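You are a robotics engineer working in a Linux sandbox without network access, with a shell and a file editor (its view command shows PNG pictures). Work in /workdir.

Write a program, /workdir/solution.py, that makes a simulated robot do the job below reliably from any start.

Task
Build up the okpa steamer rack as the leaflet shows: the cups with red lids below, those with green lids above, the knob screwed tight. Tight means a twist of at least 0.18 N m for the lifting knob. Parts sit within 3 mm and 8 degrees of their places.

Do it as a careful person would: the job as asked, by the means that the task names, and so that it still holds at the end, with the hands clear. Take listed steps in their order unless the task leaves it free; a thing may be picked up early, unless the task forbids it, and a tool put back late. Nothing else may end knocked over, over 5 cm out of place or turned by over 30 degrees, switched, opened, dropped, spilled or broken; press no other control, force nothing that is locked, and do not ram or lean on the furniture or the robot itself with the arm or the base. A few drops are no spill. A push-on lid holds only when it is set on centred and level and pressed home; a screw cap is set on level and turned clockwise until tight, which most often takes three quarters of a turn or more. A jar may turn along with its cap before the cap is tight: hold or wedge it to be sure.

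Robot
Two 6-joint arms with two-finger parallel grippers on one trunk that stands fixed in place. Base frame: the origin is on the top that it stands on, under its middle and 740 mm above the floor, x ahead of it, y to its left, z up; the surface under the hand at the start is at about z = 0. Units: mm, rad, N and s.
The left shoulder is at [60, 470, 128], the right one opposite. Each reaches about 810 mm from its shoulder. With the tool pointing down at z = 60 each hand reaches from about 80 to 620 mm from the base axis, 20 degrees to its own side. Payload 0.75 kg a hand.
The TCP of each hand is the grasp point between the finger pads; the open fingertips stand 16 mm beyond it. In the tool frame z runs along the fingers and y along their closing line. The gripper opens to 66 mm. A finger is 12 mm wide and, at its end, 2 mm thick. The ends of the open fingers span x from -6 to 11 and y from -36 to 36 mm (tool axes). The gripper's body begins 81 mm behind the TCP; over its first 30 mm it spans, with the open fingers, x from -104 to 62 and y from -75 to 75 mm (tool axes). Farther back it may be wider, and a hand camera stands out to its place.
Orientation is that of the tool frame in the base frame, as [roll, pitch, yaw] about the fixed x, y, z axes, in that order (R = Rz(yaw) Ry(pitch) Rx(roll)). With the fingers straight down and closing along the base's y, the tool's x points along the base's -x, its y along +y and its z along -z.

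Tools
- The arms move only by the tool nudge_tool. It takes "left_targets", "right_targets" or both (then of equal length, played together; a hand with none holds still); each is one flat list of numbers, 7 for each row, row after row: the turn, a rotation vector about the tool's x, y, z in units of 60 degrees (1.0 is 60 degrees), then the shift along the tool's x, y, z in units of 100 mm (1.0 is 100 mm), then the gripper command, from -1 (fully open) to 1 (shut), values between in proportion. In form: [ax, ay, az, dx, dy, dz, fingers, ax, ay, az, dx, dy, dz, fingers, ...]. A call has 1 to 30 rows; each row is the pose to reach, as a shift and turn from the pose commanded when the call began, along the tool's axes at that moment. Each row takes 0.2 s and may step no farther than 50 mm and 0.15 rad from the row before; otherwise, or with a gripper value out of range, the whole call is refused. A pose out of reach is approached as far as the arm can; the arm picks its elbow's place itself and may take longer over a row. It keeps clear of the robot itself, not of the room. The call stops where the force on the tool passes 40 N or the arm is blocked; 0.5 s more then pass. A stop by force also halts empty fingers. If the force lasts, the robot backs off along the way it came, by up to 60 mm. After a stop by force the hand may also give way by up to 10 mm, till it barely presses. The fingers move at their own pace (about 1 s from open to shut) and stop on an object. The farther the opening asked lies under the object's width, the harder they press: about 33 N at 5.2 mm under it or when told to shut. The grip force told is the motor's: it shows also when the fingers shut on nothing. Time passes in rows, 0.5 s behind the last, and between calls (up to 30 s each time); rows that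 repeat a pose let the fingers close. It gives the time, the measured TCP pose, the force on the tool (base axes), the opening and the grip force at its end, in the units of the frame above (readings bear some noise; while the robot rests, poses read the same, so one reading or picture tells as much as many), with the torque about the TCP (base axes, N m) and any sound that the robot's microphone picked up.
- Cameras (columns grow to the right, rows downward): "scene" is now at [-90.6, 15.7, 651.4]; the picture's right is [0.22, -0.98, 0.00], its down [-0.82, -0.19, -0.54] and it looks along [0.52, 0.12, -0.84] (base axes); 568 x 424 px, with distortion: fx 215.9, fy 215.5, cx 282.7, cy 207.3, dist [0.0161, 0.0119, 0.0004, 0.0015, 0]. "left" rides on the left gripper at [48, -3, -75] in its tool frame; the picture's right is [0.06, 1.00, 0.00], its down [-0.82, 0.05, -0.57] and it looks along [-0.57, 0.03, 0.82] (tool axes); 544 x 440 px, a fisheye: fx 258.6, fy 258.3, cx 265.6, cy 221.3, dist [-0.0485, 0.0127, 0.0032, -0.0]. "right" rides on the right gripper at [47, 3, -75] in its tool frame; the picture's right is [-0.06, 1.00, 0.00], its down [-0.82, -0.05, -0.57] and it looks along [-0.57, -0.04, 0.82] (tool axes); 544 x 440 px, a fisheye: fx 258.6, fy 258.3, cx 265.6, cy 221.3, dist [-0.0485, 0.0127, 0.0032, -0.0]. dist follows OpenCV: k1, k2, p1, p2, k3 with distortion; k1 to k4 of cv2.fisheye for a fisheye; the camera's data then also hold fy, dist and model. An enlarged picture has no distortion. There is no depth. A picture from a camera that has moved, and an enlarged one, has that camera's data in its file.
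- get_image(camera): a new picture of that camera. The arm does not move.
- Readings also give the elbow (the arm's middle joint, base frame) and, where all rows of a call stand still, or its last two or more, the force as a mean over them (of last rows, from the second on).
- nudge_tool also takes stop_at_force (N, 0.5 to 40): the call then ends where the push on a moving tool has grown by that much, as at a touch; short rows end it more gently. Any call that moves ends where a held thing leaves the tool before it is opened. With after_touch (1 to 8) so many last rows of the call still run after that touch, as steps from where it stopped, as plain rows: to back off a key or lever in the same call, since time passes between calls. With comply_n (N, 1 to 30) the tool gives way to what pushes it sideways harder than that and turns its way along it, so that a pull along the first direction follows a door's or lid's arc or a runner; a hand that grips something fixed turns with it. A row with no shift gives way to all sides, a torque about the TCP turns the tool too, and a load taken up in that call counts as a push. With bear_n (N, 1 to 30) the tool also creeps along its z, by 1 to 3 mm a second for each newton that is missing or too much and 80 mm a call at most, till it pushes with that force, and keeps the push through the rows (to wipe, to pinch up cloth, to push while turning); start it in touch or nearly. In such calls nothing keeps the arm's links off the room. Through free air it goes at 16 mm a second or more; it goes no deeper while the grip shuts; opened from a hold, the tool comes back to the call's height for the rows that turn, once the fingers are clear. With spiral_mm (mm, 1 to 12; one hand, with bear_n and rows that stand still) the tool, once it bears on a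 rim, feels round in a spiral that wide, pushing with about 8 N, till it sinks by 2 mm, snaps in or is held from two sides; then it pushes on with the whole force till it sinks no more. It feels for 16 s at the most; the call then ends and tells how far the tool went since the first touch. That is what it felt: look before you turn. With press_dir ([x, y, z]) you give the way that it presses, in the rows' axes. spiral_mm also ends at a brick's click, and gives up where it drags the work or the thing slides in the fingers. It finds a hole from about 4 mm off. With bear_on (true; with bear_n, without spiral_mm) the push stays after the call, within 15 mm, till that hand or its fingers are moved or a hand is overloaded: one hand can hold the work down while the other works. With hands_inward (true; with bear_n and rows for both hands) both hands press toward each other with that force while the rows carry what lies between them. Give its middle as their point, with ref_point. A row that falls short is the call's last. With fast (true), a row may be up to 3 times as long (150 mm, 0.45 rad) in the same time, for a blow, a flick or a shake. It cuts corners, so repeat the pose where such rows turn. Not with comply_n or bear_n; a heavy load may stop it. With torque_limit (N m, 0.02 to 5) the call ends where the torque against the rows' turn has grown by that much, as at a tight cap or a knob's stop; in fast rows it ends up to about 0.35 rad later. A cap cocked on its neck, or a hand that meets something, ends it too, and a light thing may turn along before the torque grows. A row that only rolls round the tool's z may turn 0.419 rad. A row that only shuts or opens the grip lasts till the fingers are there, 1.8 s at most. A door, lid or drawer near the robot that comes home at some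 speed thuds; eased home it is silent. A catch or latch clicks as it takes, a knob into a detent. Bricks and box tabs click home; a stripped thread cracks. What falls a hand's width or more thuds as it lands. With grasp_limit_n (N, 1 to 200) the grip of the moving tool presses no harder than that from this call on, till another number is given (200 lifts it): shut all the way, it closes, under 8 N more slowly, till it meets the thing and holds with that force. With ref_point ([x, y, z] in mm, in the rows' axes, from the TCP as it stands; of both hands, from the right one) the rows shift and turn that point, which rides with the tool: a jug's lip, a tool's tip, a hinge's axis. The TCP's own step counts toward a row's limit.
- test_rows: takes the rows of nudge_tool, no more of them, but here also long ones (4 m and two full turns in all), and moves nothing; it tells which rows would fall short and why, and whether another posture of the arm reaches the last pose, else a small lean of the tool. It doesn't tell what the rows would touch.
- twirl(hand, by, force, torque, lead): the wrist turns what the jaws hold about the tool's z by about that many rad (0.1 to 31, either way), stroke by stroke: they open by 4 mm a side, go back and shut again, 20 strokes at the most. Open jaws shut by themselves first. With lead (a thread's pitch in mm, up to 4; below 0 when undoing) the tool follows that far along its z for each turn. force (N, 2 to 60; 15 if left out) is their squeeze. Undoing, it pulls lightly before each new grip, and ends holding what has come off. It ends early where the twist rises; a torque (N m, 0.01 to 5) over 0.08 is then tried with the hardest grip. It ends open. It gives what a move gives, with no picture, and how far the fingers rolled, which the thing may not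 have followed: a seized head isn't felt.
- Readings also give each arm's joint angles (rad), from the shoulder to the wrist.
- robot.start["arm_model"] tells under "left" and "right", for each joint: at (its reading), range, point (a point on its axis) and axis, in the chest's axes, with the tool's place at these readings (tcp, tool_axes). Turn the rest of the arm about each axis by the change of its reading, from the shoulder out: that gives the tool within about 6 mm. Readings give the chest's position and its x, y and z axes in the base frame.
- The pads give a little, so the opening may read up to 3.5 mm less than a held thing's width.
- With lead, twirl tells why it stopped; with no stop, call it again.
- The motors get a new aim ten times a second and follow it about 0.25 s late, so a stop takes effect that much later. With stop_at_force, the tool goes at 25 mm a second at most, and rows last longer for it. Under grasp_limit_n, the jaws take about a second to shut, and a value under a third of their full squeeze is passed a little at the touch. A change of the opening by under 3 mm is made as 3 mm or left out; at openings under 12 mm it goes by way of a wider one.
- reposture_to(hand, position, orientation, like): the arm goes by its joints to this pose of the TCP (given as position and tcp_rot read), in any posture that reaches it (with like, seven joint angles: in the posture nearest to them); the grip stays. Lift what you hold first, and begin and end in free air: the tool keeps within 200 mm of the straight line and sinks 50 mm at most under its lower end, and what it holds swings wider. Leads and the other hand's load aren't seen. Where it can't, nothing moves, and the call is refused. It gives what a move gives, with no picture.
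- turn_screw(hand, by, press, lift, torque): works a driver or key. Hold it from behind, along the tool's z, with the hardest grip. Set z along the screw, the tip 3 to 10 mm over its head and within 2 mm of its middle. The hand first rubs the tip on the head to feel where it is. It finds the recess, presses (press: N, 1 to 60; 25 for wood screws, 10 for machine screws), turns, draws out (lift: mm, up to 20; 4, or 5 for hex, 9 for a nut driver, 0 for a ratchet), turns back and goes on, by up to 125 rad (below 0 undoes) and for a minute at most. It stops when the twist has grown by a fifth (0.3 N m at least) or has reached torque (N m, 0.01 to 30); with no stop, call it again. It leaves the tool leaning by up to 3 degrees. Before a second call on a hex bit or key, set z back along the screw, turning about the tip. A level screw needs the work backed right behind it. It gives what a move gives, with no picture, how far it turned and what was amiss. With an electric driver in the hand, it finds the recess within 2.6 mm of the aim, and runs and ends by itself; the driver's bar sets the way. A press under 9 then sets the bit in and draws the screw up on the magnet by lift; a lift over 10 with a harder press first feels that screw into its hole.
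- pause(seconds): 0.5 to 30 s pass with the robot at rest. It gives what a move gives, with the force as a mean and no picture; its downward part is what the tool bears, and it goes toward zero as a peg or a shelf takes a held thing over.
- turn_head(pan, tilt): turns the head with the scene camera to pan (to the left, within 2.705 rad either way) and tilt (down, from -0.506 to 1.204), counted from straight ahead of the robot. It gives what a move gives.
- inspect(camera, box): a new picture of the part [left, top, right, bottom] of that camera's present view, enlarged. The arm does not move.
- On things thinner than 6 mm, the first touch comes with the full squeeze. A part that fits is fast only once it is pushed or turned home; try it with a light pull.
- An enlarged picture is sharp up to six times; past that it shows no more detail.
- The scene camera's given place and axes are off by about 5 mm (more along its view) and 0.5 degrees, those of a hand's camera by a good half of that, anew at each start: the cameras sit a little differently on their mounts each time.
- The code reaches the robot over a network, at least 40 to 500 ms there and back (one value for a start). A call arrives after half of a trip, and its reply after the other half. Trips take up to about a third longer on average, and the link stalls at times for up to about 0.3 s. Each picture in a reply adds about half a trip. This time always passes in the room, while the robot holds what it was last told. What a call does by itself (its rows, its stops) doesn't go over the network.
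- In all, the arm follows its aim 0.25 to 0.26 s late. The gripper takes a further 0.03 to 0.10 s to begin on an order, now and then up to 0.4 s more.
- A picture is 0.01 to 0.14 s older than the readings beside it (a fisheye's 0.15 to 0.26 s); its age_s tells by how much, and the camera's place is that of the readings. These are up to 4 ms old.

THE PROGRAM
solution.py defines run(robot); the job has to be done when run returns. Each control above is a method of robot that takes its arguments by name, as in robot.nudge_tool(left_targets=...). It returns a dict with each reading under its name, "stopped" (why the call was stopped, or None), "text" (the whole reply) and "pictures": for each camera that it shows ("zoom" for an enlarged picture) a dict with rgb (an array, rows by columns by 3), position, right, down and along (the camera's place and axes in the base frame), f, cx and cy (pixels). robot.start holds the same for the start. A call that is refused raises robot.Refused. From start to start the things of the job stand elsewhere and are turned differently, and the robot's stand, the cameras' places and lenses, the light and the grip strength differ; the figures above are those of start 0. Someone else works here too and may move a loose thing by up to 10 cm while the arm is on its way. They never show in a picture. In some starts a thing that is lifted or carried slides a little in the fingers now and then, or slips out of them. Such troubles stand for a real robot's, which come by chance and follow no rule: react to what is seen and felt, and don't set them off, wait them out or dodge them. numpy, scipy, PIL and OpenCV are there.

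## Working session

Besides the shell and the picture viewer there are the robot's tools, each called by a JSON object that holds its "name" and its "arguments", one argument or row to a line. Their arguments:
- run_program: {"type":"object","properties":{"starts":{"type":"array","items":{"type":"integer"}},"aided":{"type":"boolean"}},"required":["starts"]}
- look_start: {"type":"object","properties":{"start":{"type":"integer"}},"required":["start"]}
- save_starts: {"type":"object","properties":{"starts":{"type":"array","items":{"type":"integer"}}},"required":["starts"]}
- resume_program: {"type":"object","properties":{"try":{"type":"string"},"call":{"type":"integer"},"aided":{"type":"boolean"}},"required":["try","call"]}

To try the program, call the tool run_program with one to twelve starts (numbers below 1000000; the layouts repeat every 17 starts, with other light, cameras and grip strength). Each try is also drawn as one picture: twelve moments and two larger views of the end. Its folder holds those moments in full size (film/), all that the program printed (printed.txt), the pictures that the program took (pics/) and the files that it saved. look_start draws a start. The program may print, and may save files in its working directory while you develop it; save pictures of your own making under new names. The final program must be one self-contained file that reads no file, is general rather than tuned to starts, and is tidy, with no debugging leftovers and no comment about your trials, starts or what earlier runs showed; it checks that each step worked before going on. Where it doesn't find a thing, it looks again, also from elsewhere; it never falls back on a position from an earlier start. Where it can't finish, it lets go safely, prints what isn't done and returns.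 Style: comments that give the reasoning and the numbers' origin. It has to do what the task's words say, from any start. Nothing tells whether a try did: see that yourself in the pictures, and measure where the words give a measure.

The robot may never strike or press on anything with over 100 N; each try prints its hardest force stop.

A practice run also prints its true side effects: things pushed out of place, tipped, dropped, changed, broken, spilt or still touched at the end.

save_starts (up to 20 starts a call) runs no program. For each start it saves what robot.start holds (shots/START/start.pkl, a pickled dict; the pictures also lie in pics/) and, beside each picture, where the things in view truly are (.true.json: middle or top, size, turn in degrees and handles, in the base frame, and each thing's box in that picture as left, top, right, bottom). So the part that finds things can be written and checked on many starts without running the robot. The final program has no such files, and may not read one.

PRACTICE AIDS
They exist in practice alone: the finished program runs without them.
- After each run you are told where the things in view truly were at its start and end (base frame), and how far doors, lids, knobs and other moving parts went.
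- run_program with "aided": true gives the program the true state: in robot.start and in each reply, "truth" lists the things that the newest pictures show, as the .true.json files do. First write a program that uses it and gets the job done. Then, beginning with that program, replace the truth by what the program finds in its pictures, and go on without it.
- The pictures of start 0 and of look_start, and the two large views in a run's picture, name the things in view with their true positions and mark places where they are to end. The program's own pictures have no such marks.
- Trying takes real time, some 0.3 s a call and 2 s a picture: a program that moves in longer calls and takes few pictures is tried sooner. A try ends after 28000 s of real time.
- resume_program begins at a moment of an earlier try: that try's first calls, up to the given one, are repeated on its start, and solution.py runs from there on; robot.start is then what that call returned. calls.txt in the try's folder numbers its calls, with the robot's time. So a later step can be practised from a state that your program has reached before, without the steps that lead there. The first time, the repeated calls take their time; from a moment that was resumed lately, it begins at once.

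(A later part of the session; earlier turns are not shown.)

```bash
cd /workdir; cat src/d_arm.py src/f_plan.py
```

```text
# -------------------------------------------------------------------- arms

# The chain of robot.start['arm_model']: each joint's place in the link before it, and its axis.
LINKS = [((0, 0, 0), Z), ((0, 0, 0), Y), ((59.5, 0, 300), Y), ((0, 0, 200), Z), ((0, 0, 100), Y), ((0, 0, 199.7), Z)]
JOINT_RANGE = np.array([[-3.054, -1.815, .035, -3.054, -1.833, -3.054], [3.054, 1.222, 3.107, 3.054, 2.199, 3.054]])
UPPER_ARM, FOREARM, HAND = np.hypot(59.5, 300), 300.0, 199.7
ELBOW_SET = np.arctan2(59.5, 300)
OPEN = 66.0
LIFT = 85.0                 # lifted by this, a part clears the cups that stand on the boards
DOWN = about(Y, np.pi)      # the tool with its fingers straight down

# How far each joint's command has to lead it, as fitted to the readings: against the arm's weight
# and the friction that this adds (both per mm of the hand's lever), and against plain friction.
SAG = np.array([0, .28, .13, .6, .6, 0]) * DEG / 100
DRAG = np.array([0, .17, .07, 0, 0, 0]) * DEG / 100
FRICTION = np.array([.15, .24, .25, .15, .17, .2]) * DEG

# The robot's pieces, as (link, block), measured in pictures. The last link's frame is the tool's.
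BODY = [(1, Block((110, -25, 25, -35, 35), (310, -25, 25, -35, 35), spacing=50)),
        (2, Block((-40, -35, 35, -50, 50), (300, -25, 25, -35, 35), spacing=40)),
        (5, Block((-230, -30, 30, -40, 40), (-96, -28, 28, -30, 30), spacing=20)),     # wrist
        (5, Block((-96, -33, 30, -76, 76), (-72, -24, 18, -76, 76))),                  # the fingers' rail
        (5, Block((-93, 20, 63, -10, 10), (-72, 42, 63, -10, 10))),                    # hand camera
        (5, Block((-130, -110, -25, -21, 21), (-88, -110, -62, -21, 21)))]             # block on the other side
FINGER = [Block((16, -6, 6, 0, 2), (-38, -26, 26, 0, 19), spacing=6),
          Block((-38, -28, 28, 0, 24), (-72, -20, 20, 0, 26))]
SHOULDER = [Block((-20, -18, 18, -52, 52), (50, -15, 15, -50, 50)),     # it can hit nothing, but it hides things
            Block((50, -15, 15, -25, 25), (110, -15, 15, -25, 25))]

# What may be off about an arm, and by about how much (see the task's notes on readings and cameras):
# the joints' zeros, the place and lean of its foot, the place and turn of its camera on the hand.
DOUBT = np.r_[[3 * DEG] * 6, 8, 8, 4, .5 * DEG, .5 * DEG, 1e-6, [2.5] * 3, [.3 * DEG] * 3]


def chain(foot, q):
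    """The frames of the six links for joint angles q (..., 6)."""
    frames = [foot]
    for i, (at, axis) in enumerate(LINKS):
        frames.append(frames[-1] @ pose(at, np.multiply.outer(q[..., i], axis)))
    return frames[1:]


def solve(foot, tool):
    """Joint angles for tool poses, elbow up and wrist bent forward; NaN where they are out of reach."""
    tool = inv(foot) @ tool
    x, y, z = np.moveaxis(tool[..., :3, 3] - HAND * tool[..., :3, 2], -1, 0)
    bend = (x * x + y * y + z * z - UPPER_ARM ** 2 - FOREARM ** 2) / (2 * UPPER_ARM * FOREARM)
    bend = np.arccos(np.where(abs(bend) < 1, bend, np.nan))
    waist = np.arctan2(y, x)
    lean = np.arctan2(np.hypot(x, y), z) - np.arctan2(FOREARM * np.sin(bend), UPPER_ARM + FOREARM * np.cos(bend))
    r = about(Y, -np.nan_to_num(lean + bend)) @ about(Z, -waist) @ tool
    return np.stack([waist, lean - ELBOW_SET, bend + ELBOW_SET, np.arctan2(r[..., 1, 2], r[..., 0, 2]),
                     np.arccos(np.clip(r[..., 2, 2], -1, 1)), np.arctan2(r[..., 2, 1], -r[..., 2, 0])], -1)


def camera_pose(picture):
    m = pose(picture['position'])
    m[:3, :3] = Rotation.from_matrix(np.array([picture['right'], picture['down'], picture['along']]).T).as_matrix()
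    return m


class Arm:
    """One arm, worked in joint angles, with its friction and its calibration allowed for."""

    def __init__(self, robot, name):
        self.robot, self.name = robot, name
        self.side = 1 if name == 'left' else -1
        self.mirror = np.array([-self.side, 1, 1, -self.side, 1, -self.side])
        self.foot = pose((60, 470 * self.side, 128))
        self.load, self.grip = None, None       # the part in the fingers, and the tool's pose in its frame
        self.note(robot.start)
        self.mount = inv(self.nominal(self.q)) @ camera_pose(robot.start['pictures'][name])
        self.mount[:3, 3] = 47.5, -3 * self.side, -75
        self.errors, self.sightings = np.zeros(len(DOUBT)), []
        self.command = None         # the commanded joint angles, while they are known
        self.opening = OPEN
        self.hover = None           # the pose from which the tool last went down among things

    def note(self, reply):
        self.reply = reply
        self.q = np.delete(reply[self.name + '_joint angles'], 2) * self.mirror     # the third reading is a dummy
        self.width = reply[self.name + '_grip_width']
        if self.load:
            self.load.pose = self.tool() @ inv(self.grip)

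    def nominal(self, q):
        return chain(self.foot, q)[-1]

    def frames(self, q, errors=None):
        """Where the links truly are at the readings q."""
        errors = self.errors if errors is None else errors
        return chain(self.foot @ pose(errors[6:9], errors[9:12]), q + errors[:6])

    def tool(self, q=None):
        return self.frames(self.q if q is None else q)[-1]

    def joints(self, tool):
        """The readings at which the tool truly has these poses."""
        return solve(self.foot @ pose(self.errors[6:9], self.errors[9:12]), tool) - self.errors[:6]

    def eye(self, q, errors=None):
        errors = self.errors if errors is None else errors
        return self.frames(q, errors)[-1] @ pose(errors[12:15], errors[15:18]) @ self.mount

    def pieces(self, q, width):
        frames = self.frames(q)
        sides = [frames[-1] @ about(Z, turn) @ pose(width / 2 * Y) for turn in (0, np.pi)]
        fingers = [Thing(block, side) for side in sides for block in FINGER]
        return fingers + [Thing(block, frames[i]) for i, block in BODY]

    def footing(self):
        """The arm's foot, where the calibration has it."""
        return [Thing(piece.shape, pose((*self.foot[:2, 3] + self.errors[6:8], 0))) for piece in FOOT]

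    def blockers(self):
        return self.pieces(self.q, self.width) + [Thing(block, self.frames(self.q)[1]) for block in SHOULDER]

    def learn(self, seen, covariance):
        """Adds a camera pose, found from known things at the present readings, and solves the calibration anew."""
        unmodelled = np.diag([.8] * 3 + [.12 * DEG] * 3) ** 2
        self.sightings.append((self.q, seen, inv(np.linalg.cholesky(covariance + unmodelled))))

        def misfit(scaled):
            return np.concatenate([scaled] + [weigh @ gap(self.eye(q, scaled * DOUBT), camera)
                                              for q, camera, weigh in self.sightings])

        self.errors = least_squares(misfit, self.errors / DOUBT, loss='soft_l1', f_scale=2.5).x * DOUBT

    def leads(self, q):
        """By how much the commands must lead the joints at q, to move them down (first row) or up in angle."""
        frames = chain(self.foot, q)
        hand = place(frames[-1], -120 * Z)[0]
        lever = np.array([np.cross(m[:3, :3] @ axis, hand - m[:3, 3])[2] for m, (_, axis) in zip(frames, LINKS)])
        if self.load and self.load.kind == 'tier':      # it adds a quarter to the weight
            lever *= 1.25
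        return SAG * lever + np.outer((-1, 1), FRICTION + DRAG * abs(lever))

    def resume(self):
        """Rows count from the commanded pose, which can't be read; this sets it to a known one close by."""
        self.command = self.q + self.leads(self.q).mean(0)
        tool = self.nominal(self.command)
        self.note(self.robot.reposture_to(
            hand=self.name, position=tool[:3, 3].tolist(),
            orientation=Rotation.from_matrix(tool[:3, :3]).as_euler('xyz').tolist(),
            like=np.insert(self.command * self.mirror, 2, 0).tolist()))

    def targets(self, poses):
        """The rows through these poses, of which the first is the commanded one."""
        steps = [gap(np.eye(4), inv(poses[0]) @ m) for m in poses[1:]]
        rows = [[*step[3:] / (60 * DEG), *step[:3] / 100, 1 - 2 * self.opening / OPEN] for step in steps]
        return {self.name + '_targets': np.ravel(rows).tolist()}

    def play(self, poses, **options):
        self.note(self.robot.nudge_tool(**self.targets(poses), **options))

    def may_reach(self, tool):
        """Whether the robot, which keeps clear of its foot by its own measure, lets the tool come down to this pose."""
        inward = (self.foot - tool)[:3, 3] * (1, 1, 0)
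        if norm(inward) > 250:
            return True
        if self.command is None:
            self.resume()
        tool = pose(5 * unit(inward)) @ tool        # to spare, for the corrections on the way
        down = self.joints(np.array([backed(tool, height) for height in (LIFT, LIFT / 2, -3)]))
        path = np.vstack([np.linspace(self.command, down[0], 12), down[1:]])
        return 'fall short' not in self.robot.test_rows(**self.targets(self.nominal(path)))['text']

    def send(self, commands, **options):
        """Plays commanded joint angles as rows, with rows put in between where the steps are too long."""
        poses = [self.nominal(self.command)]
        for before, after in zip([self.command, *commands], commands):
            step = gap(poses[-1], self.nominal(after))
            count = int(max(norm(step[:3]) / 46, norm(step[3:]) / .14)) + 1
            poses += list(self.nominal(np.linspace(before, after, count + 1)[1:]))
        for first in range(0, len(poses) - 1, 22):      # 22 rows stay under half a turn
            self.play(poses[first:first + 23], **options)
            if self.reply['stopped'] or 'out of reach' in self.reply['text']:
                self.command = None
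                # The robot also calls a pose out of reach where the commands merely lead the joints by 3 degrees.
                if self.reply['stopped'] or abs(self.q + self.leads(self.q).mean(0) - commands[-1]).max() > 2 * DEG:
                    raise Trouble(f"the {self.name} arm stopped short: {self.reply['stopped'] or 'out of reach'}")
                return
        self.command = commands[-1]

    def follow(self, path, rest=2, **options):
        """Takes the readings through path and rests for so many rows. A command leads its joint the way it is to go."""
        if self.command is None:
            self.resume()
        commands, last = [self.command], self.q
        for q in path:
            going = abs(q - last) > .06 * DEG       # a reading's steps are 0.088 degrees
            down, up = self.leads(q)
            commands.append(np.where(going, q + np.where(q > last, up, down), commands[-1]))
            last = np.where(going, q, last)
        self.send(commands[1:] + commands[-1:] * rest, **options)

    def dipped(self, q, depth):
        """The readings q with the shoulder alone turned, so that the tool sinks by depth."""
        return q + np.eye(6)[1] * depth / norm((self.tool(q) - self.foot)[:2, 3])

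    def dip(self, depth):
        """Lowers the tool by the shoulder alone; returns how far it sank.

        A joint sticks and slips by some 0.3 degrees, so a straight way strays by 2 mm.
        But the stud is about level with the shoulder, whose errors there only change the depth.
        """
        height = self.tool()[2, 3]
        self.follow(np.linspace(self.q, self.dipped(self.q, depth), 4)[1:])
        return height - self.tool()[2, 3]

    def trim(self, goal, within):
        """Sets the tool so that a dip would take it to within so many mm of goal. Tells whether it was so already.

        The wrist does the most, at the cost of a slight tilt: its short lever makes its slips small.
        """
        ease = np.array([.1, 0, .08, 1, 1, 1]) * DEG
        weigh = 1 / np.array([.3, .3, 3, .7 * DEG, .7 * DEG, DEG])
        owed = np.zeros(6)
        for tries in range(5):
            q = self.dipped(self.q, (self.tool() - goal)[2, 3])
            miss = gap(self.tool(q), goal)
            if norm(miss[:2]) < within and norm(miss[3:]) < (1 + within) * DEG:
                return tries == 0
            slopes = weigh[:, None] * np.array([gap(self.tool(q), self.tool(q + step)) for step in np.diag(ease)]).T
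            step = ease * np.linalg.solve(slopes.T @ slopes + np.eye(6), slopes.T @ (weigh * miss))
            aim = self.q + step + np.where(step * owed > 0, owed, 0)        # a joint that stuck is asked for more
            self.follow([aim])
            owed = aim - self.q
        return False

    def line(self, goal, stride=25):
        """The readings along a straight way from the present pose to goal."""
        start = self.tool()
        step = gap(start, goal)
        count = int(max(norm(step[:3]), norm(step[3:]) * 300) / stride) + 1
        path = self.joints(np.array([moved(start, step * (i + 1) / count) for i in range(count)]))
        if not ((path > JOINT_RANGE[0]) & (path < JOINT_RANGE[1])).all():
            raise Trouble(f'the {self.name} arm does not reach')
        return path

    def arc(self, q, bulge=0, stride=40):
        """The readings along a way straight in the joints, with bulge added at its middle; it eases in and out."""
        share = np.linspace(0, 1, 41)[:, None]
        curve = self.q + (1 - np.cos(np.pi * share)) / 2 * (q - self.q) + np.sin(np.pi * share) * bulge
        stops = self.nominal(curve)
        steps = np.array([gap(a, b) for a, b in zip(stops, stops[1:])])
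        along = np.cumsum([0, *np.maximum(norm(steps[:, :3], axis=1), 300 * norm(steps[:, 3:], axis=1))])
        count = int(along[-1] / stride) + 1
        rows = np.cumsum([.5] + [1] * (count - 1) + [.5]) / count * along[-1]
        return np.stack([np.interp(rows, along, joint) for joint in curve.T], 1)

    def posture(self, inward, radius, height, lean, roll):
        """The readings for a place by the foot: its bearing from ahead, and the fingers' outward lean, in degrees."""
        plane = pose(self.foot[:3, 3] * (1, 1, 0)) @ about(Z, -self.side * inward * DEG)
        turn = about(Y, -lean * DEG) @ DOWN @ about(Z, self.side * roll * DEG)
        return self.joints(plane @ pose((radius, 0, height)) @ turn)

    def rise(self):
        """Goes straight up again, to where the hand is clear of things."""
        off = np.zeros(3) if self.hover is None else (self.tool() - self.hover)[:3, 3]
        if off[2] < -5:
            self.follow(self.line(backed(pose(off) @ self.hover, -off[2]), 15))

    def roll(self, angle, stride=.4, **options):
        """Turns the last joint alone, by stride in each row. Tells whether a torque_limit stopped it."""
        if self.command is None:
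            self.resume()
        self.play(about(Z, np.linspace(0, angle, int(abs(angle) / stride) + 2)), **options)
        stopped = self.reply['stopped']
        self.command = None if stopped else self.command + np.eye(6)[5] * angle
        if stopped and 'torque' not in stopped:
            raise Trouble(f'the {self.name} wrist stopped short: {stopped}')
        return bool(stopped)

    def jaws(self, opening, force=200):
        self.opening = opening
        self.follow([self.q], rest=0, grasp_limit_n=force)


# ---------------------------------------------------------------- planning

# How a part is held: its seats, the width read there, the opening to come and go with, and the squeeze.
# A seat is a height on the part's axis, how far the TCP stays behind that, and the tool's leans against the axis
# in degrees; the best come first. The tier needs a lean, so that the rod passes the gripper's body.
# A lying part needs a steep one, so that it can be stood up; an upturned one is first laid on its side.
# The leans in SPARE only serve to get a fallen part out of a tight spot.
# Thin cups give in a grip, so they get about half of the full squeeze.
Hold = namedtuple('Hold', 'seats width opening force')
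STEEP = (55, 65, 75, 90)
LEANS = (0, 15, -15, 30, -30, 45, -45, *STEEP)
SPARE = (180, 155, -155, 110, -105, -90, -75, -60)
CUP_HOLD = Hold([(49, 0, LEANS), (52, 0, LEANS), (47, 6, STEEP), (32, 10, (135, -123)), (36, 8, SPARE)], 55.5, OPEN, 18)
HOLDS = {'tier': Hold([(22, 0, (40, 45, 35, 50, 55))], 23.1, 46, 200),
         'red cup': CUP_HOLD,
         'green cup': CUP_HOLD,
         'sleeve': Hold([(30, 0, LEANS), (22, 10, LEANS)], 25.3, 46, 200),
         'knob': Hold([(22, 0, LEANS), (18, 8, (*LEANS, 50)), (10, 8, (140, -130)), (12, 8, SPARE)], 34, 58, 200)}
Move = namedtuple('Move', 'cost arm thing start grip goals')
SPINS = np.arange(24) * 15 * DEG
EASY = 11               # a move that costs less has a good 5 mm of room, and no joint near its end
REACH = 590.0           # from shoulder to wrist, where 600 is the arm stretched out


def stretch(arm, q):
    return 2 * FOREARM * np.cos((q[..., 2] + arm.errors[2] - ELBOW_SET) / 2)


def clearance(pieces, obstacles, floor):
    """For pieces at many poses, the least distance to the floor and the obstacles, up to 30 mm.

    Only fingers and parts are placed to the millimetre; all else counts as 5 mm thicker.
    """
    least = np.full(len(pieces[0].pose), 30.0)
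    for piece in pieces:
        skin = piece.shape.skin
        slack = 0 if piece.kind or piece.shape in FINGER else 5
        middle = place(piece.pose, skin.mean(0, keepdims=True))[:, 0]
        bound = norm(skin - skin.mean(0), axis=1).max() + slack
        least = np.minimum(least, (piece.pose[:, 2, :3] @ skin.T).min(1) + piece.pose[:, 2, 3] - floor - slack)
        for obstacle in obstacles:
            near = (obstacle.distance(middle) - bound < least) & (least > 0)
            if near.any():
                points = place(inv(obstacle.pose) @ piece.pose[near], skin)
                least[near] = np.minimum(least[near], obstacle.shape.distance(points).min(1) - slack)
    return least


def grips_for(kind):
    """The tool's poses in a part's frame, by hold and by spin about the part's axis; and what each hold costs."""
    grips, costs = [], []
    for rank, (height, back, leans) in enumerate(HOLDS[kind].seats):
        grips += [pose(height * Z) @ about(Y, -lean * DEG) @ DOWN @ pose(-back * Z) for lean in leans]
        costs += [2 * rank + .3 * i + 2 * (lean > 60) for i, lean in enumerate(leans)]
    if kind == 'knob':      # lying, it can also be taken by its ends, which lets the fingers lean across its axis
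        grips += [pose(SHAPES[kind].height / 2 * Z, side * np.pi / 2 * X) @ pose(-6 * Z) for side in (1, -1)]
        costs += [6, 6]
    return about(Z, SPINS) @ np.array(grips)[:, None], np.array(costs)


def width_in(thing, grip):
    """The opening to expect on a part in this grip; the pads give by about 1 mm."""
    return thing.shape.height - 1 if abs(grip[2, 1]) > .7 else HOLDS[thing.kind].width


def off_rod(room, at):
    return norm((at - room.rack[0].pose)[:2, 3])


def on_rod(room, at):
    return off_rod(room, at) < 20


def rise_for(room, at):
    """How far a part goes straight up from that pose, or down to it: clear of the stud if it is on the rod."""
    return room.rack[0].pose[2, 3] + STUD_TOP + 22 - at[2, 3] if on_rod(room, at) else LIFT


def hand_costs(room, arm, thing, at, grips, least=3, extra=()):
    """What each grip costs with the part at that pose, the straight way up from it included; and its readings."""
    tools = at @ grips
    lowest = 6 * (20 < off_rod(room, at) < 65)      # by a cup's hole, the fingertips may come down on the plate
    q = arm.joints(np.array([backed(tools, height) for height in np.linspace(lowest, rise_for(room, at), 5)]))
    spare = np.minimum(q - JOINT_RANGE[0], JOINT_RANGE[1] - q).min((0, -1))
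    far = stretch(arm, q).max(0)
    bend = q[..., 4].min(0)     # a straight wrist whirls round at the smallest correction
    slant = abs(tools[..., 2, 1])       # the fingers must close about level, to pass down either side of the part
    fine = (spare > .2) & (far < REACH) & (bend > .25) & (slant < .55) & (tools[..., 2, 2] < -.3)
    fingers, body = np.full((2, *fine.shape), -np.inf)
    if fine.any():
        floor = min(place(at, thing.shape.skin)[:, 2].min(), BOARD)
        pieces = arm.pieces(q[:, fine].reshape(-1, 6), HOLDS[thing.kind].opening)
        others = [other for other in (*room.things, *room.fixtures(), *extra) if other is not thing]
        fingers[fine], body[fine] = (clearance(some, others, floor).reshape(5, -1).min(0)
                                     for some in (pieces[:4], pieces[4:]))
    cost = (30 * np.exp(-fingers / 2.3) + 12 * np.exp(-body / 6) + 4 * ramp(slant, .1, .55)
            + 3 * ramp(far, 535, REACH) + 2 * ramp(-bend, -.7, -.25) + ramp(-spare, -.6, -.2))
    return np.where(np.minimum(fingers, body) > least, cost, np.inf), np.nan_to_num(q[0])


def may_spin(room, thing, goal, angles):
    """By which angles a part may end up spun against its goal: any, but for a tier's square hole on the rod."""
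    return (abs(wrap(angles, np.pi / 2)) < .01) | (thing.kind != 'tier' or not on_rod(room, goal))


def framings(thing, at):
    """Poses that are the same to a part as at. A round one is spun till its y is level, as the fingers must close."""
    if thing.kind == 'tier':
        return [at]
    ends = [at, at @ pose(SLEEVE * Z, np.pi * X)] if thing.kind == 'sleeve' else [at]       # either end may be its top
    return [m @ about(Z, np.arctan2(-m[2, 1], -m[2, 0])) for m in ends if len(ends) == 1 or m[2, 2] > -.5]


def plan_moves(room, thing, start, goals, whim=0):
    """The ways to take a part from start to each of the goals, the best first. whim shuffles the choice of grips."""
    grips, hold_costs = grips_for(thing.kind)
    moves = []
    for arm, start in itertools.product(room.arms, framings(thing, start)):
        take, q_take = hand_costs(room, arm, thing, start, grips)
        take += hold_costs[:, None] + whim * np.random.default_rng(whim).random(take.shape)
        holds = np.flatnonzero(np.isfinite(take).any(1))
        allowed = functools.cache(lambda hold, spin: arm.may_reach(start @ grips[hold, spin]))
        for goal in goals if len(holds) else ():
            put, q_put = hand_costs(room, arm, thing, goal, grips[holds])
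            swing = abs(q_put[:, :, None] - q_take[holds, None]).sum(-1)
            cost = put[:, :, None] + take[holds, None] + .3 * swing
            cost = np.where(may_spin(room, thing, goal, SPINS[:, None] - SPINS), cost, np.inf).min(1)
            for i, spin in sorted(np.argwhere(np.isfinite(cost)), key=lambda index: cost[tuple(index)]):
                if allowed(holds[i], spin):
                    moves.append(Move(cost[i, spin], arm, thing, start, grips[holds[i], spin], [goal]))
                    break
    return sorted(moves, key=lambda move: move.cost)


def rests(room, thing, any_way=False):
    """Poses for setting a part down on the bare table: upright, or also upturned and lying in all directions."""
    lying = [(ways_to_lie(thing.kind)[-1][0], direction) for direction in SPINS[::3]]
    ways = [(0, 0), (np.pi, 0), *lying] if any_way else [(0, 0)]
    spots = room.free_spots()[:14] if thing.kind != 'tier' else []
    return [pose((*spot, 0)) @ resting(thing.shape, *way) for spot in spots for way in ways]


def costs_at(room, thing, at):
    """For each arm and hold, what it costs to take a part from that pose or to put it there: half of a move."""
    grips, hold_costs = grips_for(thing.kind)
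    costs = [[hand_costs(room, arm, thing, m, grips)[0].min(1) + hold_costs / 2 for arm in room.arms]
             for m in framings(thing, at)]
    return np.min(costs, axis=0).ravel()


def plan_aside(room, thing, onward, limit, whim):
    """A move of a part to the bare table, from where one or two more take it to one of the poses onward; or None.

    No move may cost more than limit. An upright part stays upright unless there is no other way.
    """
    here = costs_at(room, thing, thing.pose)
    there = np.min([costs_at(room, thing, at) for at in onward] or [np.inf], axis=0)
    if max(here.min(), there.min()) >= limit:
        return None
    for any_way in (False, True) if limit == np.inf or tilt(thing.pose) > .5 else (False,):
        stops = rests(room, thing, any_way)
        costs = np.array([*(costs_at(room, thing, at) for at in stops), here, there])
        steps = (costs[:, None] + costs).min(2)         # from each pose to each, by the best hold that suits both
        steps[steps >= limit] = np.inf
        total = steps[-2] + np.minimum(steps[-1], (steps + steps[-1]).min(1) + EASY)
        for i in sorted(np.flatnonzero(np.isfinite(total[:-2])), key=total.take):
            for move in plan_moves(room, thing, thing.pose, [stops[i]], whim):
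                return move
    return None


def hemmed_in(room):
    """The parts beside the rack that would be much harder to take once the next tier and its cups are on."""
    tier = room.places()[0]
    ghost = column(*tier[:2, 3], 0, tier[2, 3] + 25, SHAPES['tier'].radius)
    for thing in room.loose_parts():
        if thing.kind != 'tier' and ghost.distance(thing.middle)[0] < 110:
            grips, hold_costs = grips_for(thing.kind)
            now, later = (min((hand_costs(room, arm, thing, start, grips, extra=extra)[0] + hold_costs[:, None]).min()
                              for arm in room.arms for start in framings(thing, thing.pose)) for extra in ([], [ghost]))
            if later > now + 5:
                yield thing


def plan_next(room, whim):
    """The next move: a part straight to its place, or to where it is easier to take, or a part out of the way."""
    places, parts = room.places(), room.loose_parts(room.next_kind())
    direct = [move._replace(goals=places)
              for thing in parts for move in plan_moves(room, thing, thing.pose, places, whim)]
    neighbours = [other for other in room.loose_parts()
                  if any(other is not thing and other.distance(thing.skin).min() < 30 for thing in parts)]

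    def aside(things, limit):
        return (plan_aside(room, thing, rests(room, thing)[:3], limit, whim) for thing in things)

    def choices():
        if room.next_kind() == 'tier':
            yield from aside(hemmed_in(room), np.inf)
        for limit in (EASY + whim, np.inf):
            yield min((move for move in direct if move.cost < limit), key=lambda move: move.cost, default=None)
            yield from (plan_aside(room, thing, places, limit, whim) for thing in parts)
            yield from aside(neighbours, limit)
        yield from aside(parts, np.inf)

    for move in choices():
        if move:
            return move
    raise Trouble(f'no grip takes the {room.next_kind()} anywhere')


def plan_put(room, arm, goals):
    """The best end pose for the part that the arm holds, as it sits in the fingers now; or None."""
    options = []
    for goal in goals:
        cost, q = hand_costs(room, arm, arm.load, goal, about(Z, SPINS) @ arm.grip, least=.1)
        cost = np.where(may_spin(room, arm.load, goal, SPINS), cost + .3 * abs(q - arm.q).sum(1), np.inf)
        options.append((cost.min(), goal @ about(Z, SPINS[cost.argmin()])))
    cost, goal = min(options, key=lambda option: option[0], default=(np.inf, None))
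    return goal if np.isfinite(cost) else None


def way_to(room, arm, q):
    """The room to spare on the best way from here to q, and its readings.

    Where need be, it bulges up and in to clear the parts, or outward to keep the elbow off the wall.
    """
    obstacles = [thing for thing in room.things if thing is not arm.load] + room.fixtures()
    ways = []
    for lift, tuck in [(0, 0)] + list(itertools.product((4, 8, 13, 20, 30, -6, -12), (0, .8, 1.6))):
        bulge = lift * DEG * np.array([0, -1, tuck, 0, 0, 0])
        path = np.vstack([arm.q, arm.arc(q, bulge, stride=12)])
        pieces = arm.pieces(path, max(arm.width, arm.opening))
        if arm.load:
            pieces.append(Thing(arm.load.shape, arm.tool(path) @ inv(arm.grip), arm.load.kind))
        # The floor is at the cups' height: one may have been moved under the way unseen.
        free = clearance(pieces, obstacles, BOARD + 51)
        # The way needs 20 mm, except near an end that has less itself.
        steps = np.arange(len(path))
        spare = (free - np.minimum(np.minimum(free[0] + 2 * steps, max(free[-1], 3) + 2 * steps[::-1]) - 3, 20)).min()
        ways.append((spare, bulge))
        if spare >= 0:
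            break
    spare, bulge = max(ways, key=lambda way: way[0])
    return spare, arm.arc(q, bulge)
```

```bash
cd /workdir; cat src/a_geometry.py src/b_shapes.py
```

```text
"""Builds up the okpa steamer rack: tier, red cups, sleeve, tier, green cups, knob.

The arms are too soft and their readings too far off to work blind, so all
places come from pictures, by fitting the parts' outlines to the edges seen:

1. The scene camera finds the parts. Its frame, levelled to the table, is the world.
2. Each hand looks at those parts from several postures, which calibrates its arm.
3. Each part is measured again before it is gripped, once more in the fingers
   over its place, and a last time after it is let go.

Units are mm, rad, N and s. A pose is a 4 x 4 matrix. A part's own frame lies
in the middle of its underside, with z up its axis.
"""
import functools
import itertools
from collections import namedtuple

import cv2
import numpy as np
from numpy.linalg import inv, norm
from scipy.optimize import least_squares
from scipy.spatial import ConvexHull
from scipy.spatial.transform import Rotation

DEG = np.pi / 180
X, Y, Z = np.eye(3)


class Trouble(Exception):
    """A step did not work; the text says what was seen or felt."""


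# ---------------------------------------------------------------- geometry

def pose(at=(0, 0, 0), turn=(0, 0, 0)):
    """Poses from places and rotation vectors; leading dimensions broadcast."""
    at, turn = np.broadcast_arrays(np.asarray(at, float), np.asarray(turn, float))
    m = np.zeros(at.shape[:-1] + (4, 4))
    m[..., :3, :3] = Rotation.from_rotvec(turn.reshape(-1, 3).copy()).as_matrix().reshape(at.shape + (3,))
    m[..., :3, 3] = at
    m[..., 3, 3] = 1
    return m


def about(axis, angle):
    return pose(turn=np.multiply.outer(angle, axis))


def lifted(m, height):
    return pose(height * Z) @ m


def backed(tool, height):
    """As lifted; but fingers that close on a slant come and go square to it, or one would hit the part."""
    closing = tool[..., :3, 1]
    up = Z - closing * np.where(abs(closing[..., 2:]) > .15, closing[..., 2:], 0)
    return pose(height * up / np.maximum(up[..., 2:], .1)) @ tool


def place(m, points):
    """Points of the frame m, in the frame that m is given in."""
    return points @ np.swapaxes(m[..., :3, :3], -1, -2) + m[..., None, :3, 3]


def gap(a, b):
    """Shift and turn (six numbers, world axes) that take pose a to pose b."""
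    return np.r_[b[:3, 3] - a[:3, 3], Rotation.from_matrix(b[:3, :3] @ a[:3, :3].T).as_rotvec()]


def moved(m, step):
    """The inverse of gap: moved(a, gap(a, b)) is b."""
    return pose(m[:3, 3] + step[:3], step[3:]) @ pose(-m[:3, 3]) @ m


def heading(m):
    return np.arctan2(m[1, 0], m[0, 0])


def tilt(m):
    return np.arccos(np.clip(m[2, 2], -1, 1))


def unit(v):
    return v / (norm(v, axis=-1, keepdims=True) + 1e-12)


def wrap(angle, period=2 * np.pi):
    return (angle + period / 2) % period - period / 2


def ramp(value, low, high):
    return np.clip((value - low) / (high - low), 0, 1)


# ------------------------------------------------------------------ shapes

# What lies on the inner side of an edge. The last three tell an outline from the
# shadows and parallel edges near it; the others mirror too much to be relied on.
METAL, YELLOW, WHITE, DARK, RED, GREEN = range(6)


def ring(radius, z, x=0.0, y=0.0):
    """Points and tangents of a level circle."""
    count = int(12 * np.sqrt(radius))
    a = (np.arange(count) + .5) * 2 * np.pi / count
    out = np.c_[np.cos(a), np.sin(a), 0 * a]
    return radius * out + (x, y, z), np.cross(Z, out)


def line(a, b):
    """Points and tangents of a straight edge."""
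    a, b = np.array(a, float), np.array(b, float)
    count = int(2.6 * np.sqrt(norm(b - a)))
    share = (np.arange(count)[:, None] + .5) / count
    return a + share * (b - a), np.tile(unit(b - a), (count, 1))


class Shape:
    """A turned part, as the cameras see it and as it stands in the way.

    profiles: runs of (radius, z, colour of the face that follows), drawn upward.
    marks: further edges. solids: further cones (z0, r0, z1, r1, holes).
    plate: radius, thickness and holes (x, y, radius) of a disc at its foot.
    rough: how far the true outline may stray from this one; ribs: how much farther at its widest.
    """

    def __init__(self, profiles, marks=(), solids=(), plate=None, rough=.1, ribs=0.0):
        self.marks, self.rough, self.ribs = [(p, t, 0 * p) for p, t in marks], rough, ribs
        self.faces = [(a, b) for run in profiles for a, b in zip(run, run[1:]) if b[1] > a[1]]
        self.cones = [(a[1], a[0], b[1], b[0], ()) for a, b in self.faces] + list(solids)
        if plate:
            radius, top, holes = plate
            self.cones.append((0, radius, top, radius, holes))
            for outward, (x, y, r) in [(1, (0, 0, radius))] + [(-1, hole) for hole in holes]:
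                points, tangents = ring(r, top, x, y)
                self.marks.append((points, tangents, outward * np.cross(tangents, Z)))
        self.height = max(c[2] for c in self.cones)
        self.radius = max(max(c[1], c[3]) for c in self.cones)
        rims = []
        for run in profiles:
            for before, (r, z, colour), after in zip(run, run[1:], run[2:]):
                points, tangents = ring(r, z)
                out = np.cross(tangents, Z)
                back, on = (unit((v[0] - r) * out + (v[1] - z) * Z) for v in (before, after))
                rims.append((points, tangents, back, on, np.tile([before[2], colour], (len(out), 1))))
        self.rims = [np.concatenate(column) for column in zip(*rims)]
        self.skin = np.vstack([ring(r, z)[0][::3] for z0, r0, z1, r1, _ in self.cones
                               for r, z in ((r0, z0), (r1, z1))])

    def edges(self, eye):
        """Points, tangents, inward directions, colours and roughness of the edges that show from eye."""
        points, tangents, back, on, colours = self.rims
        sight = unit(eye - points)
        facing = np.c_[(np.cross(back, tangents) * sight).sum(1), (np.cross(tangents, on) * sight).sum(1)] > 0
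        # A top that is seen at under 30 degrees mirrors the room, whatever its colour.
        colours = np.where(((on[:, 2] == 0) & facing[:, 1] & (abs(sight[:, 2]) < .5))[:, None], METAL, colours)
        # A crease within one colour is too faint to use, except on metal.
        shows = facing.any(1) & ~(facing.all(1) & (colours[:, 0] == colours[:, 1]) & (colours[:, 0] != METAL))
        seen = np.where(facing, colours, -1)
        inward = np.where(seen[:, :1] >= seen[:, 1:], back, on)
        found = [(points[shows], tangents[shows], inward[shows], seen.max(1)[shows])]
        for (r0, z0, colour), (r1, z1, _) in self.faces:
            grazing = (r0 + (r1 - r0) * (eye[2] - z0) / (z1 - z0)) / (norm(eye[:2]) + 1e-9)
            if z1 - z0 > 3 and abs(grazing) < 1:
                for side in (-1, 1):
                    a = np.arctan2(eye[1], eye[0]) + side * np.arccos(grazing)
                    out = np.array([np.cos(a), np.sin(a), 0])
                    p, t = line(r0 * out + z0 * Z, r1 * out + z1 * Z)
                    found.append((p, t, 0 * p - out, np.full(len(p), colour)))
        found = [(*edge, self.rough + self.ribs * (norm(edge[0][:, :2], axis=1) > self.radius - .1)) for edge in found]
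        # Where a plate's wall shows, its bevel and its lower edge crowd round the upper one.
        found += [(p, t, t, np.full(len(p), METAL), self.rough + .7 * ramp((wall * unit(eye - p)).sum(1), 0, .2))
                  for p, t, wall in self.marks]
        return [np.concatenate(column) for column in zip(*found)]

    def hides(self, points, eye):
        """Which points the part hides from eye. It is shrunk by 0.3 mm, so as to keep its own outline."""
        ray = unit(eye - points)
        rise = np.where(abs(ray[:, 2]) < 1e-6, 1e-6, ray[:, 2])
        hidden = np.zeros(len(points), bool)
        for z0, r0, z1, r1, holes in self.cones:
            ends = np.sort((np.array([[z0 + .1], [z1 - .1]]) - points[:, 2]) / rise, axis=0)
            ends = np.clip(ends, .3, norm(eye - points, axis=1))
            slope = (r1 - r0) / (z1 - z0)
            wide, widens = r0 - .3 + slope * (points[:, 2] - z0), slope * rise
            a = (ray[:, :2] ** 2).sum(1) - widens ** 2
            b = (points[:, :2] * ray[:, :2]).sum(1) - wide * widens
            for t in (*ends, np.clip(-b / np.maximum(a, 1e-9), *ends)):
                at = points[:, :2] + t[:, None] * ray[:, :2]
                inside = (ends[1] > ends[0]) & (norm(at, axis=1) < wide + t * widens)
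                for x, y, r in holes:
                    inside &= norm(at - (x, y), axis=1) > r + .3
                hidden |= inside
        return hidden

    def distance(self, points):
        """How far points lie outside the part, holes counted as filled."""
        r, z = np.hypot(points[..., 0], points[..., 1]), points[..., 2]
        least = np.inf
        for z0, r0, z1, r1, _ in self.cones:
            side, end = r - np.interp(z, (z0, z1), (r0, r1)), np.maximum(z0 - z, z - z1)
            outside = np.hypot(np.maximum(side, 0), np.maximum(end, 0))
            least = np.minimum(least, outside + np.minimum(np.maximum(side, end), 0))
        return least


class Block:
    """A convex piece of the robot, given by its two ends (z, x from, x to, y from, y to)."""

    def __init__(self, *ends, spacing=8):
        ends = np.array(ends, float)
        size = np.ptp(ends[:, 1:3]), np.ptp(ends[:, 3:]), np.ptp(ends[:, 0])
        grid = np.array(list(itertools.product(*(np.linspace(0, 1, int(s / spacing) + 2) for s in size))))
        u, v, w = grid[(grid % 1 == 0).any(1)].T
        z, x0, x1, y0, y1 = (ends[0] + np.outer(w, ends[1] - ends[0])).T
        self.skin = np.c_[x0 + u * (x1 - x0), y0 + v * (y1 - y0), z]
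        self.planes = np.unique(ConvexHull(self.skin).equations.round(5), axis=0)

    def hides(self, points, eye):
        """As Shape.hides, but grown by 1.5 mm, so that the piece's own outline isn't taken for a part's."""
        normals, offsets = self.planes[:, :3], self.planes[:, 3] - 1.5
        at_eye = normals @ eye + offsets
        if at_eye.max() < 10:       # the camera's own housing
            return np.zeros(len(points), bool)
        at_point = points @ normals.T + offsets
        crossing = at_point / (at_point - at_eye + 1e-9)
        enters = np.where(at_eye < at_point, crossing, 0).max(1)
        leaves = np.where(at_eye >= at_point, crossing, 1).min(1)
        return np.maximum(enters, 0) < np.minimum(leaves, 1)


class Thing:
    """A shape at a pose."""

    def __init__(self, shape, at, kind=None):
        self.shape, self.pose, self.kind = shape, at, kind
        self.shown = 0.0        # in the last fit: the share of its outline that was in view
        self.support = 0.0      # and the share of that which lay on edges
        self.origin = at        # where it was last taken from
        self.carrier = None     # once it is in the rack: what holds it, a tier or the stand
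        self.seat = None        # and its pose in the frame of that

    @property
    def middle(self):
        return self.pose[:3, 3] + self.pose[:3, 2] * self.shape.height / 2

    @property
    def skin(self):
        return place(self.pose, self.shape.skin)

    def distance(self, points):
        return self.shape.distance(place(inv(self.pose), points))


# The parts' sizes, as fitted to their outlines in enlarged pictures.
PLATE, HUB, SLEEVE, COLLAR, STUD_TOP = 2.6, 30.0, 40.0, 44.4, 158.7
ROD_TOP = COLLAR + HUB + SLEEVE + HUB       # where the knob ends up
THREAD_TOP = 150.4                          # down to here the knob slides over the stud
SQUARE_TOP = 138.0                          # above this the rod tapers
CUP_SHOULDER = 29.5                         # a cup hangs in its hole by this step
BOARD = 9.0                                 # the wooden boards that parts may stand on
HOLES = [(58.8 * np.cos(a), 58.8 * np.sin(a), 25.1) for a in np.array([45, 135, 225, 315]) * DEG]
SQUARE = np.array([(1, 1), (-1, 1), (-1, -1), (1, -1)])


def cup_shape(lid):
    return Shape([[(0, .5, YELLOW), (20.1, .5, YELLOW), (24.9, CUP_SHOULDER, WHITE), (27.5, CUP_SHOULDER, WHITE),
                   (27.75, 40.8, lid), (28.05, 50.5, lid), (27.05, 51.5, lid), (0, 51.5, lid)]], rough=.2)


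SHAPES = {
    'stand': Shape([[(11.85, 4.8, METAL), (11.85, COLLAR, METAL), (0, COLLAR, METAL)],
                    [(2.85, ROD_TOP, METAL), (2.85, STUD_TOP - 1, METAL), (2, STUD_TOP, METAL)]],
                   marks=[line((*5 * c, COLLAR), (*5 * c, SQUARE_TOP)) for c in SQUARE],
                   solids=[(COLLAR, 5.2, 141, 5.2, ())], plate=(89.68, 4.8, ())),
    'tier': Shape([[(11.9, PLATE, METAL), (11.9, HUB, METAL), (0, HUB, METAL)]],
                  marks=[line((*4.9 * SQUARE[i - 1], HUB), (*4.9 * SQUARE[i], HUB)) for i in range(4)],
                  plate=(93.8, PLATE, HOLES)),
    'red cup': cup_shape(RED),
    'green cup': cup_shape(GREEN),
    'sleeve': Shape([[(0, 0, METAL), (13, 0, METAL), (13, SLEEVE, METAL), (0, SLEEVE, METAL)]],
                    marks=[ring(7, 0), ring(7, SLEEVE)]),
    'knob': Shape([[(r, z, DARK) for r, z in ((0, 0), (16.5, 0), (17.5, 3.5), (17.5, 24.3), (15, 28), (0, 28))]],
                  rough=.15, ribs=.5),      # ten ribs stand out to a radius of 18
}
BORE = Shape([[(0, 0, DARK), (3, 0, DARK), (3, .2, DARK), (0, .2, DARK)]])      # the black hole in the knob's underside


def column(x, y, z, height, radius, narrowing=0):
    profile = [(0, 0, METAL), (radius, 0, METAL), (radius - narrowing, height, METAL), (0, height, METAL)]
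    return Thing(Shape([profile]), pose((x, y, z)))


# What the arms keep clear of besides the parts, with margins round what the pictures show of it.
# Wide columns stand for flat faces.
FIXTURES = [column(0, 0, 0, 30, 50), column(0, 0, 0, 700, 30),      # the robot's trunk
            column(9540, 0, 0, 270, 9000, 80),                      # the table's far side, where the leaflet leans back
            column(300, -9590, 0, 2000, 9000)]                      # the wall on the right
FOOT = [column(0, 0, 0, 87, 107), column(0, 0, 0, 170, 58)]         # an arm's; test_rows counts its plate that high
```

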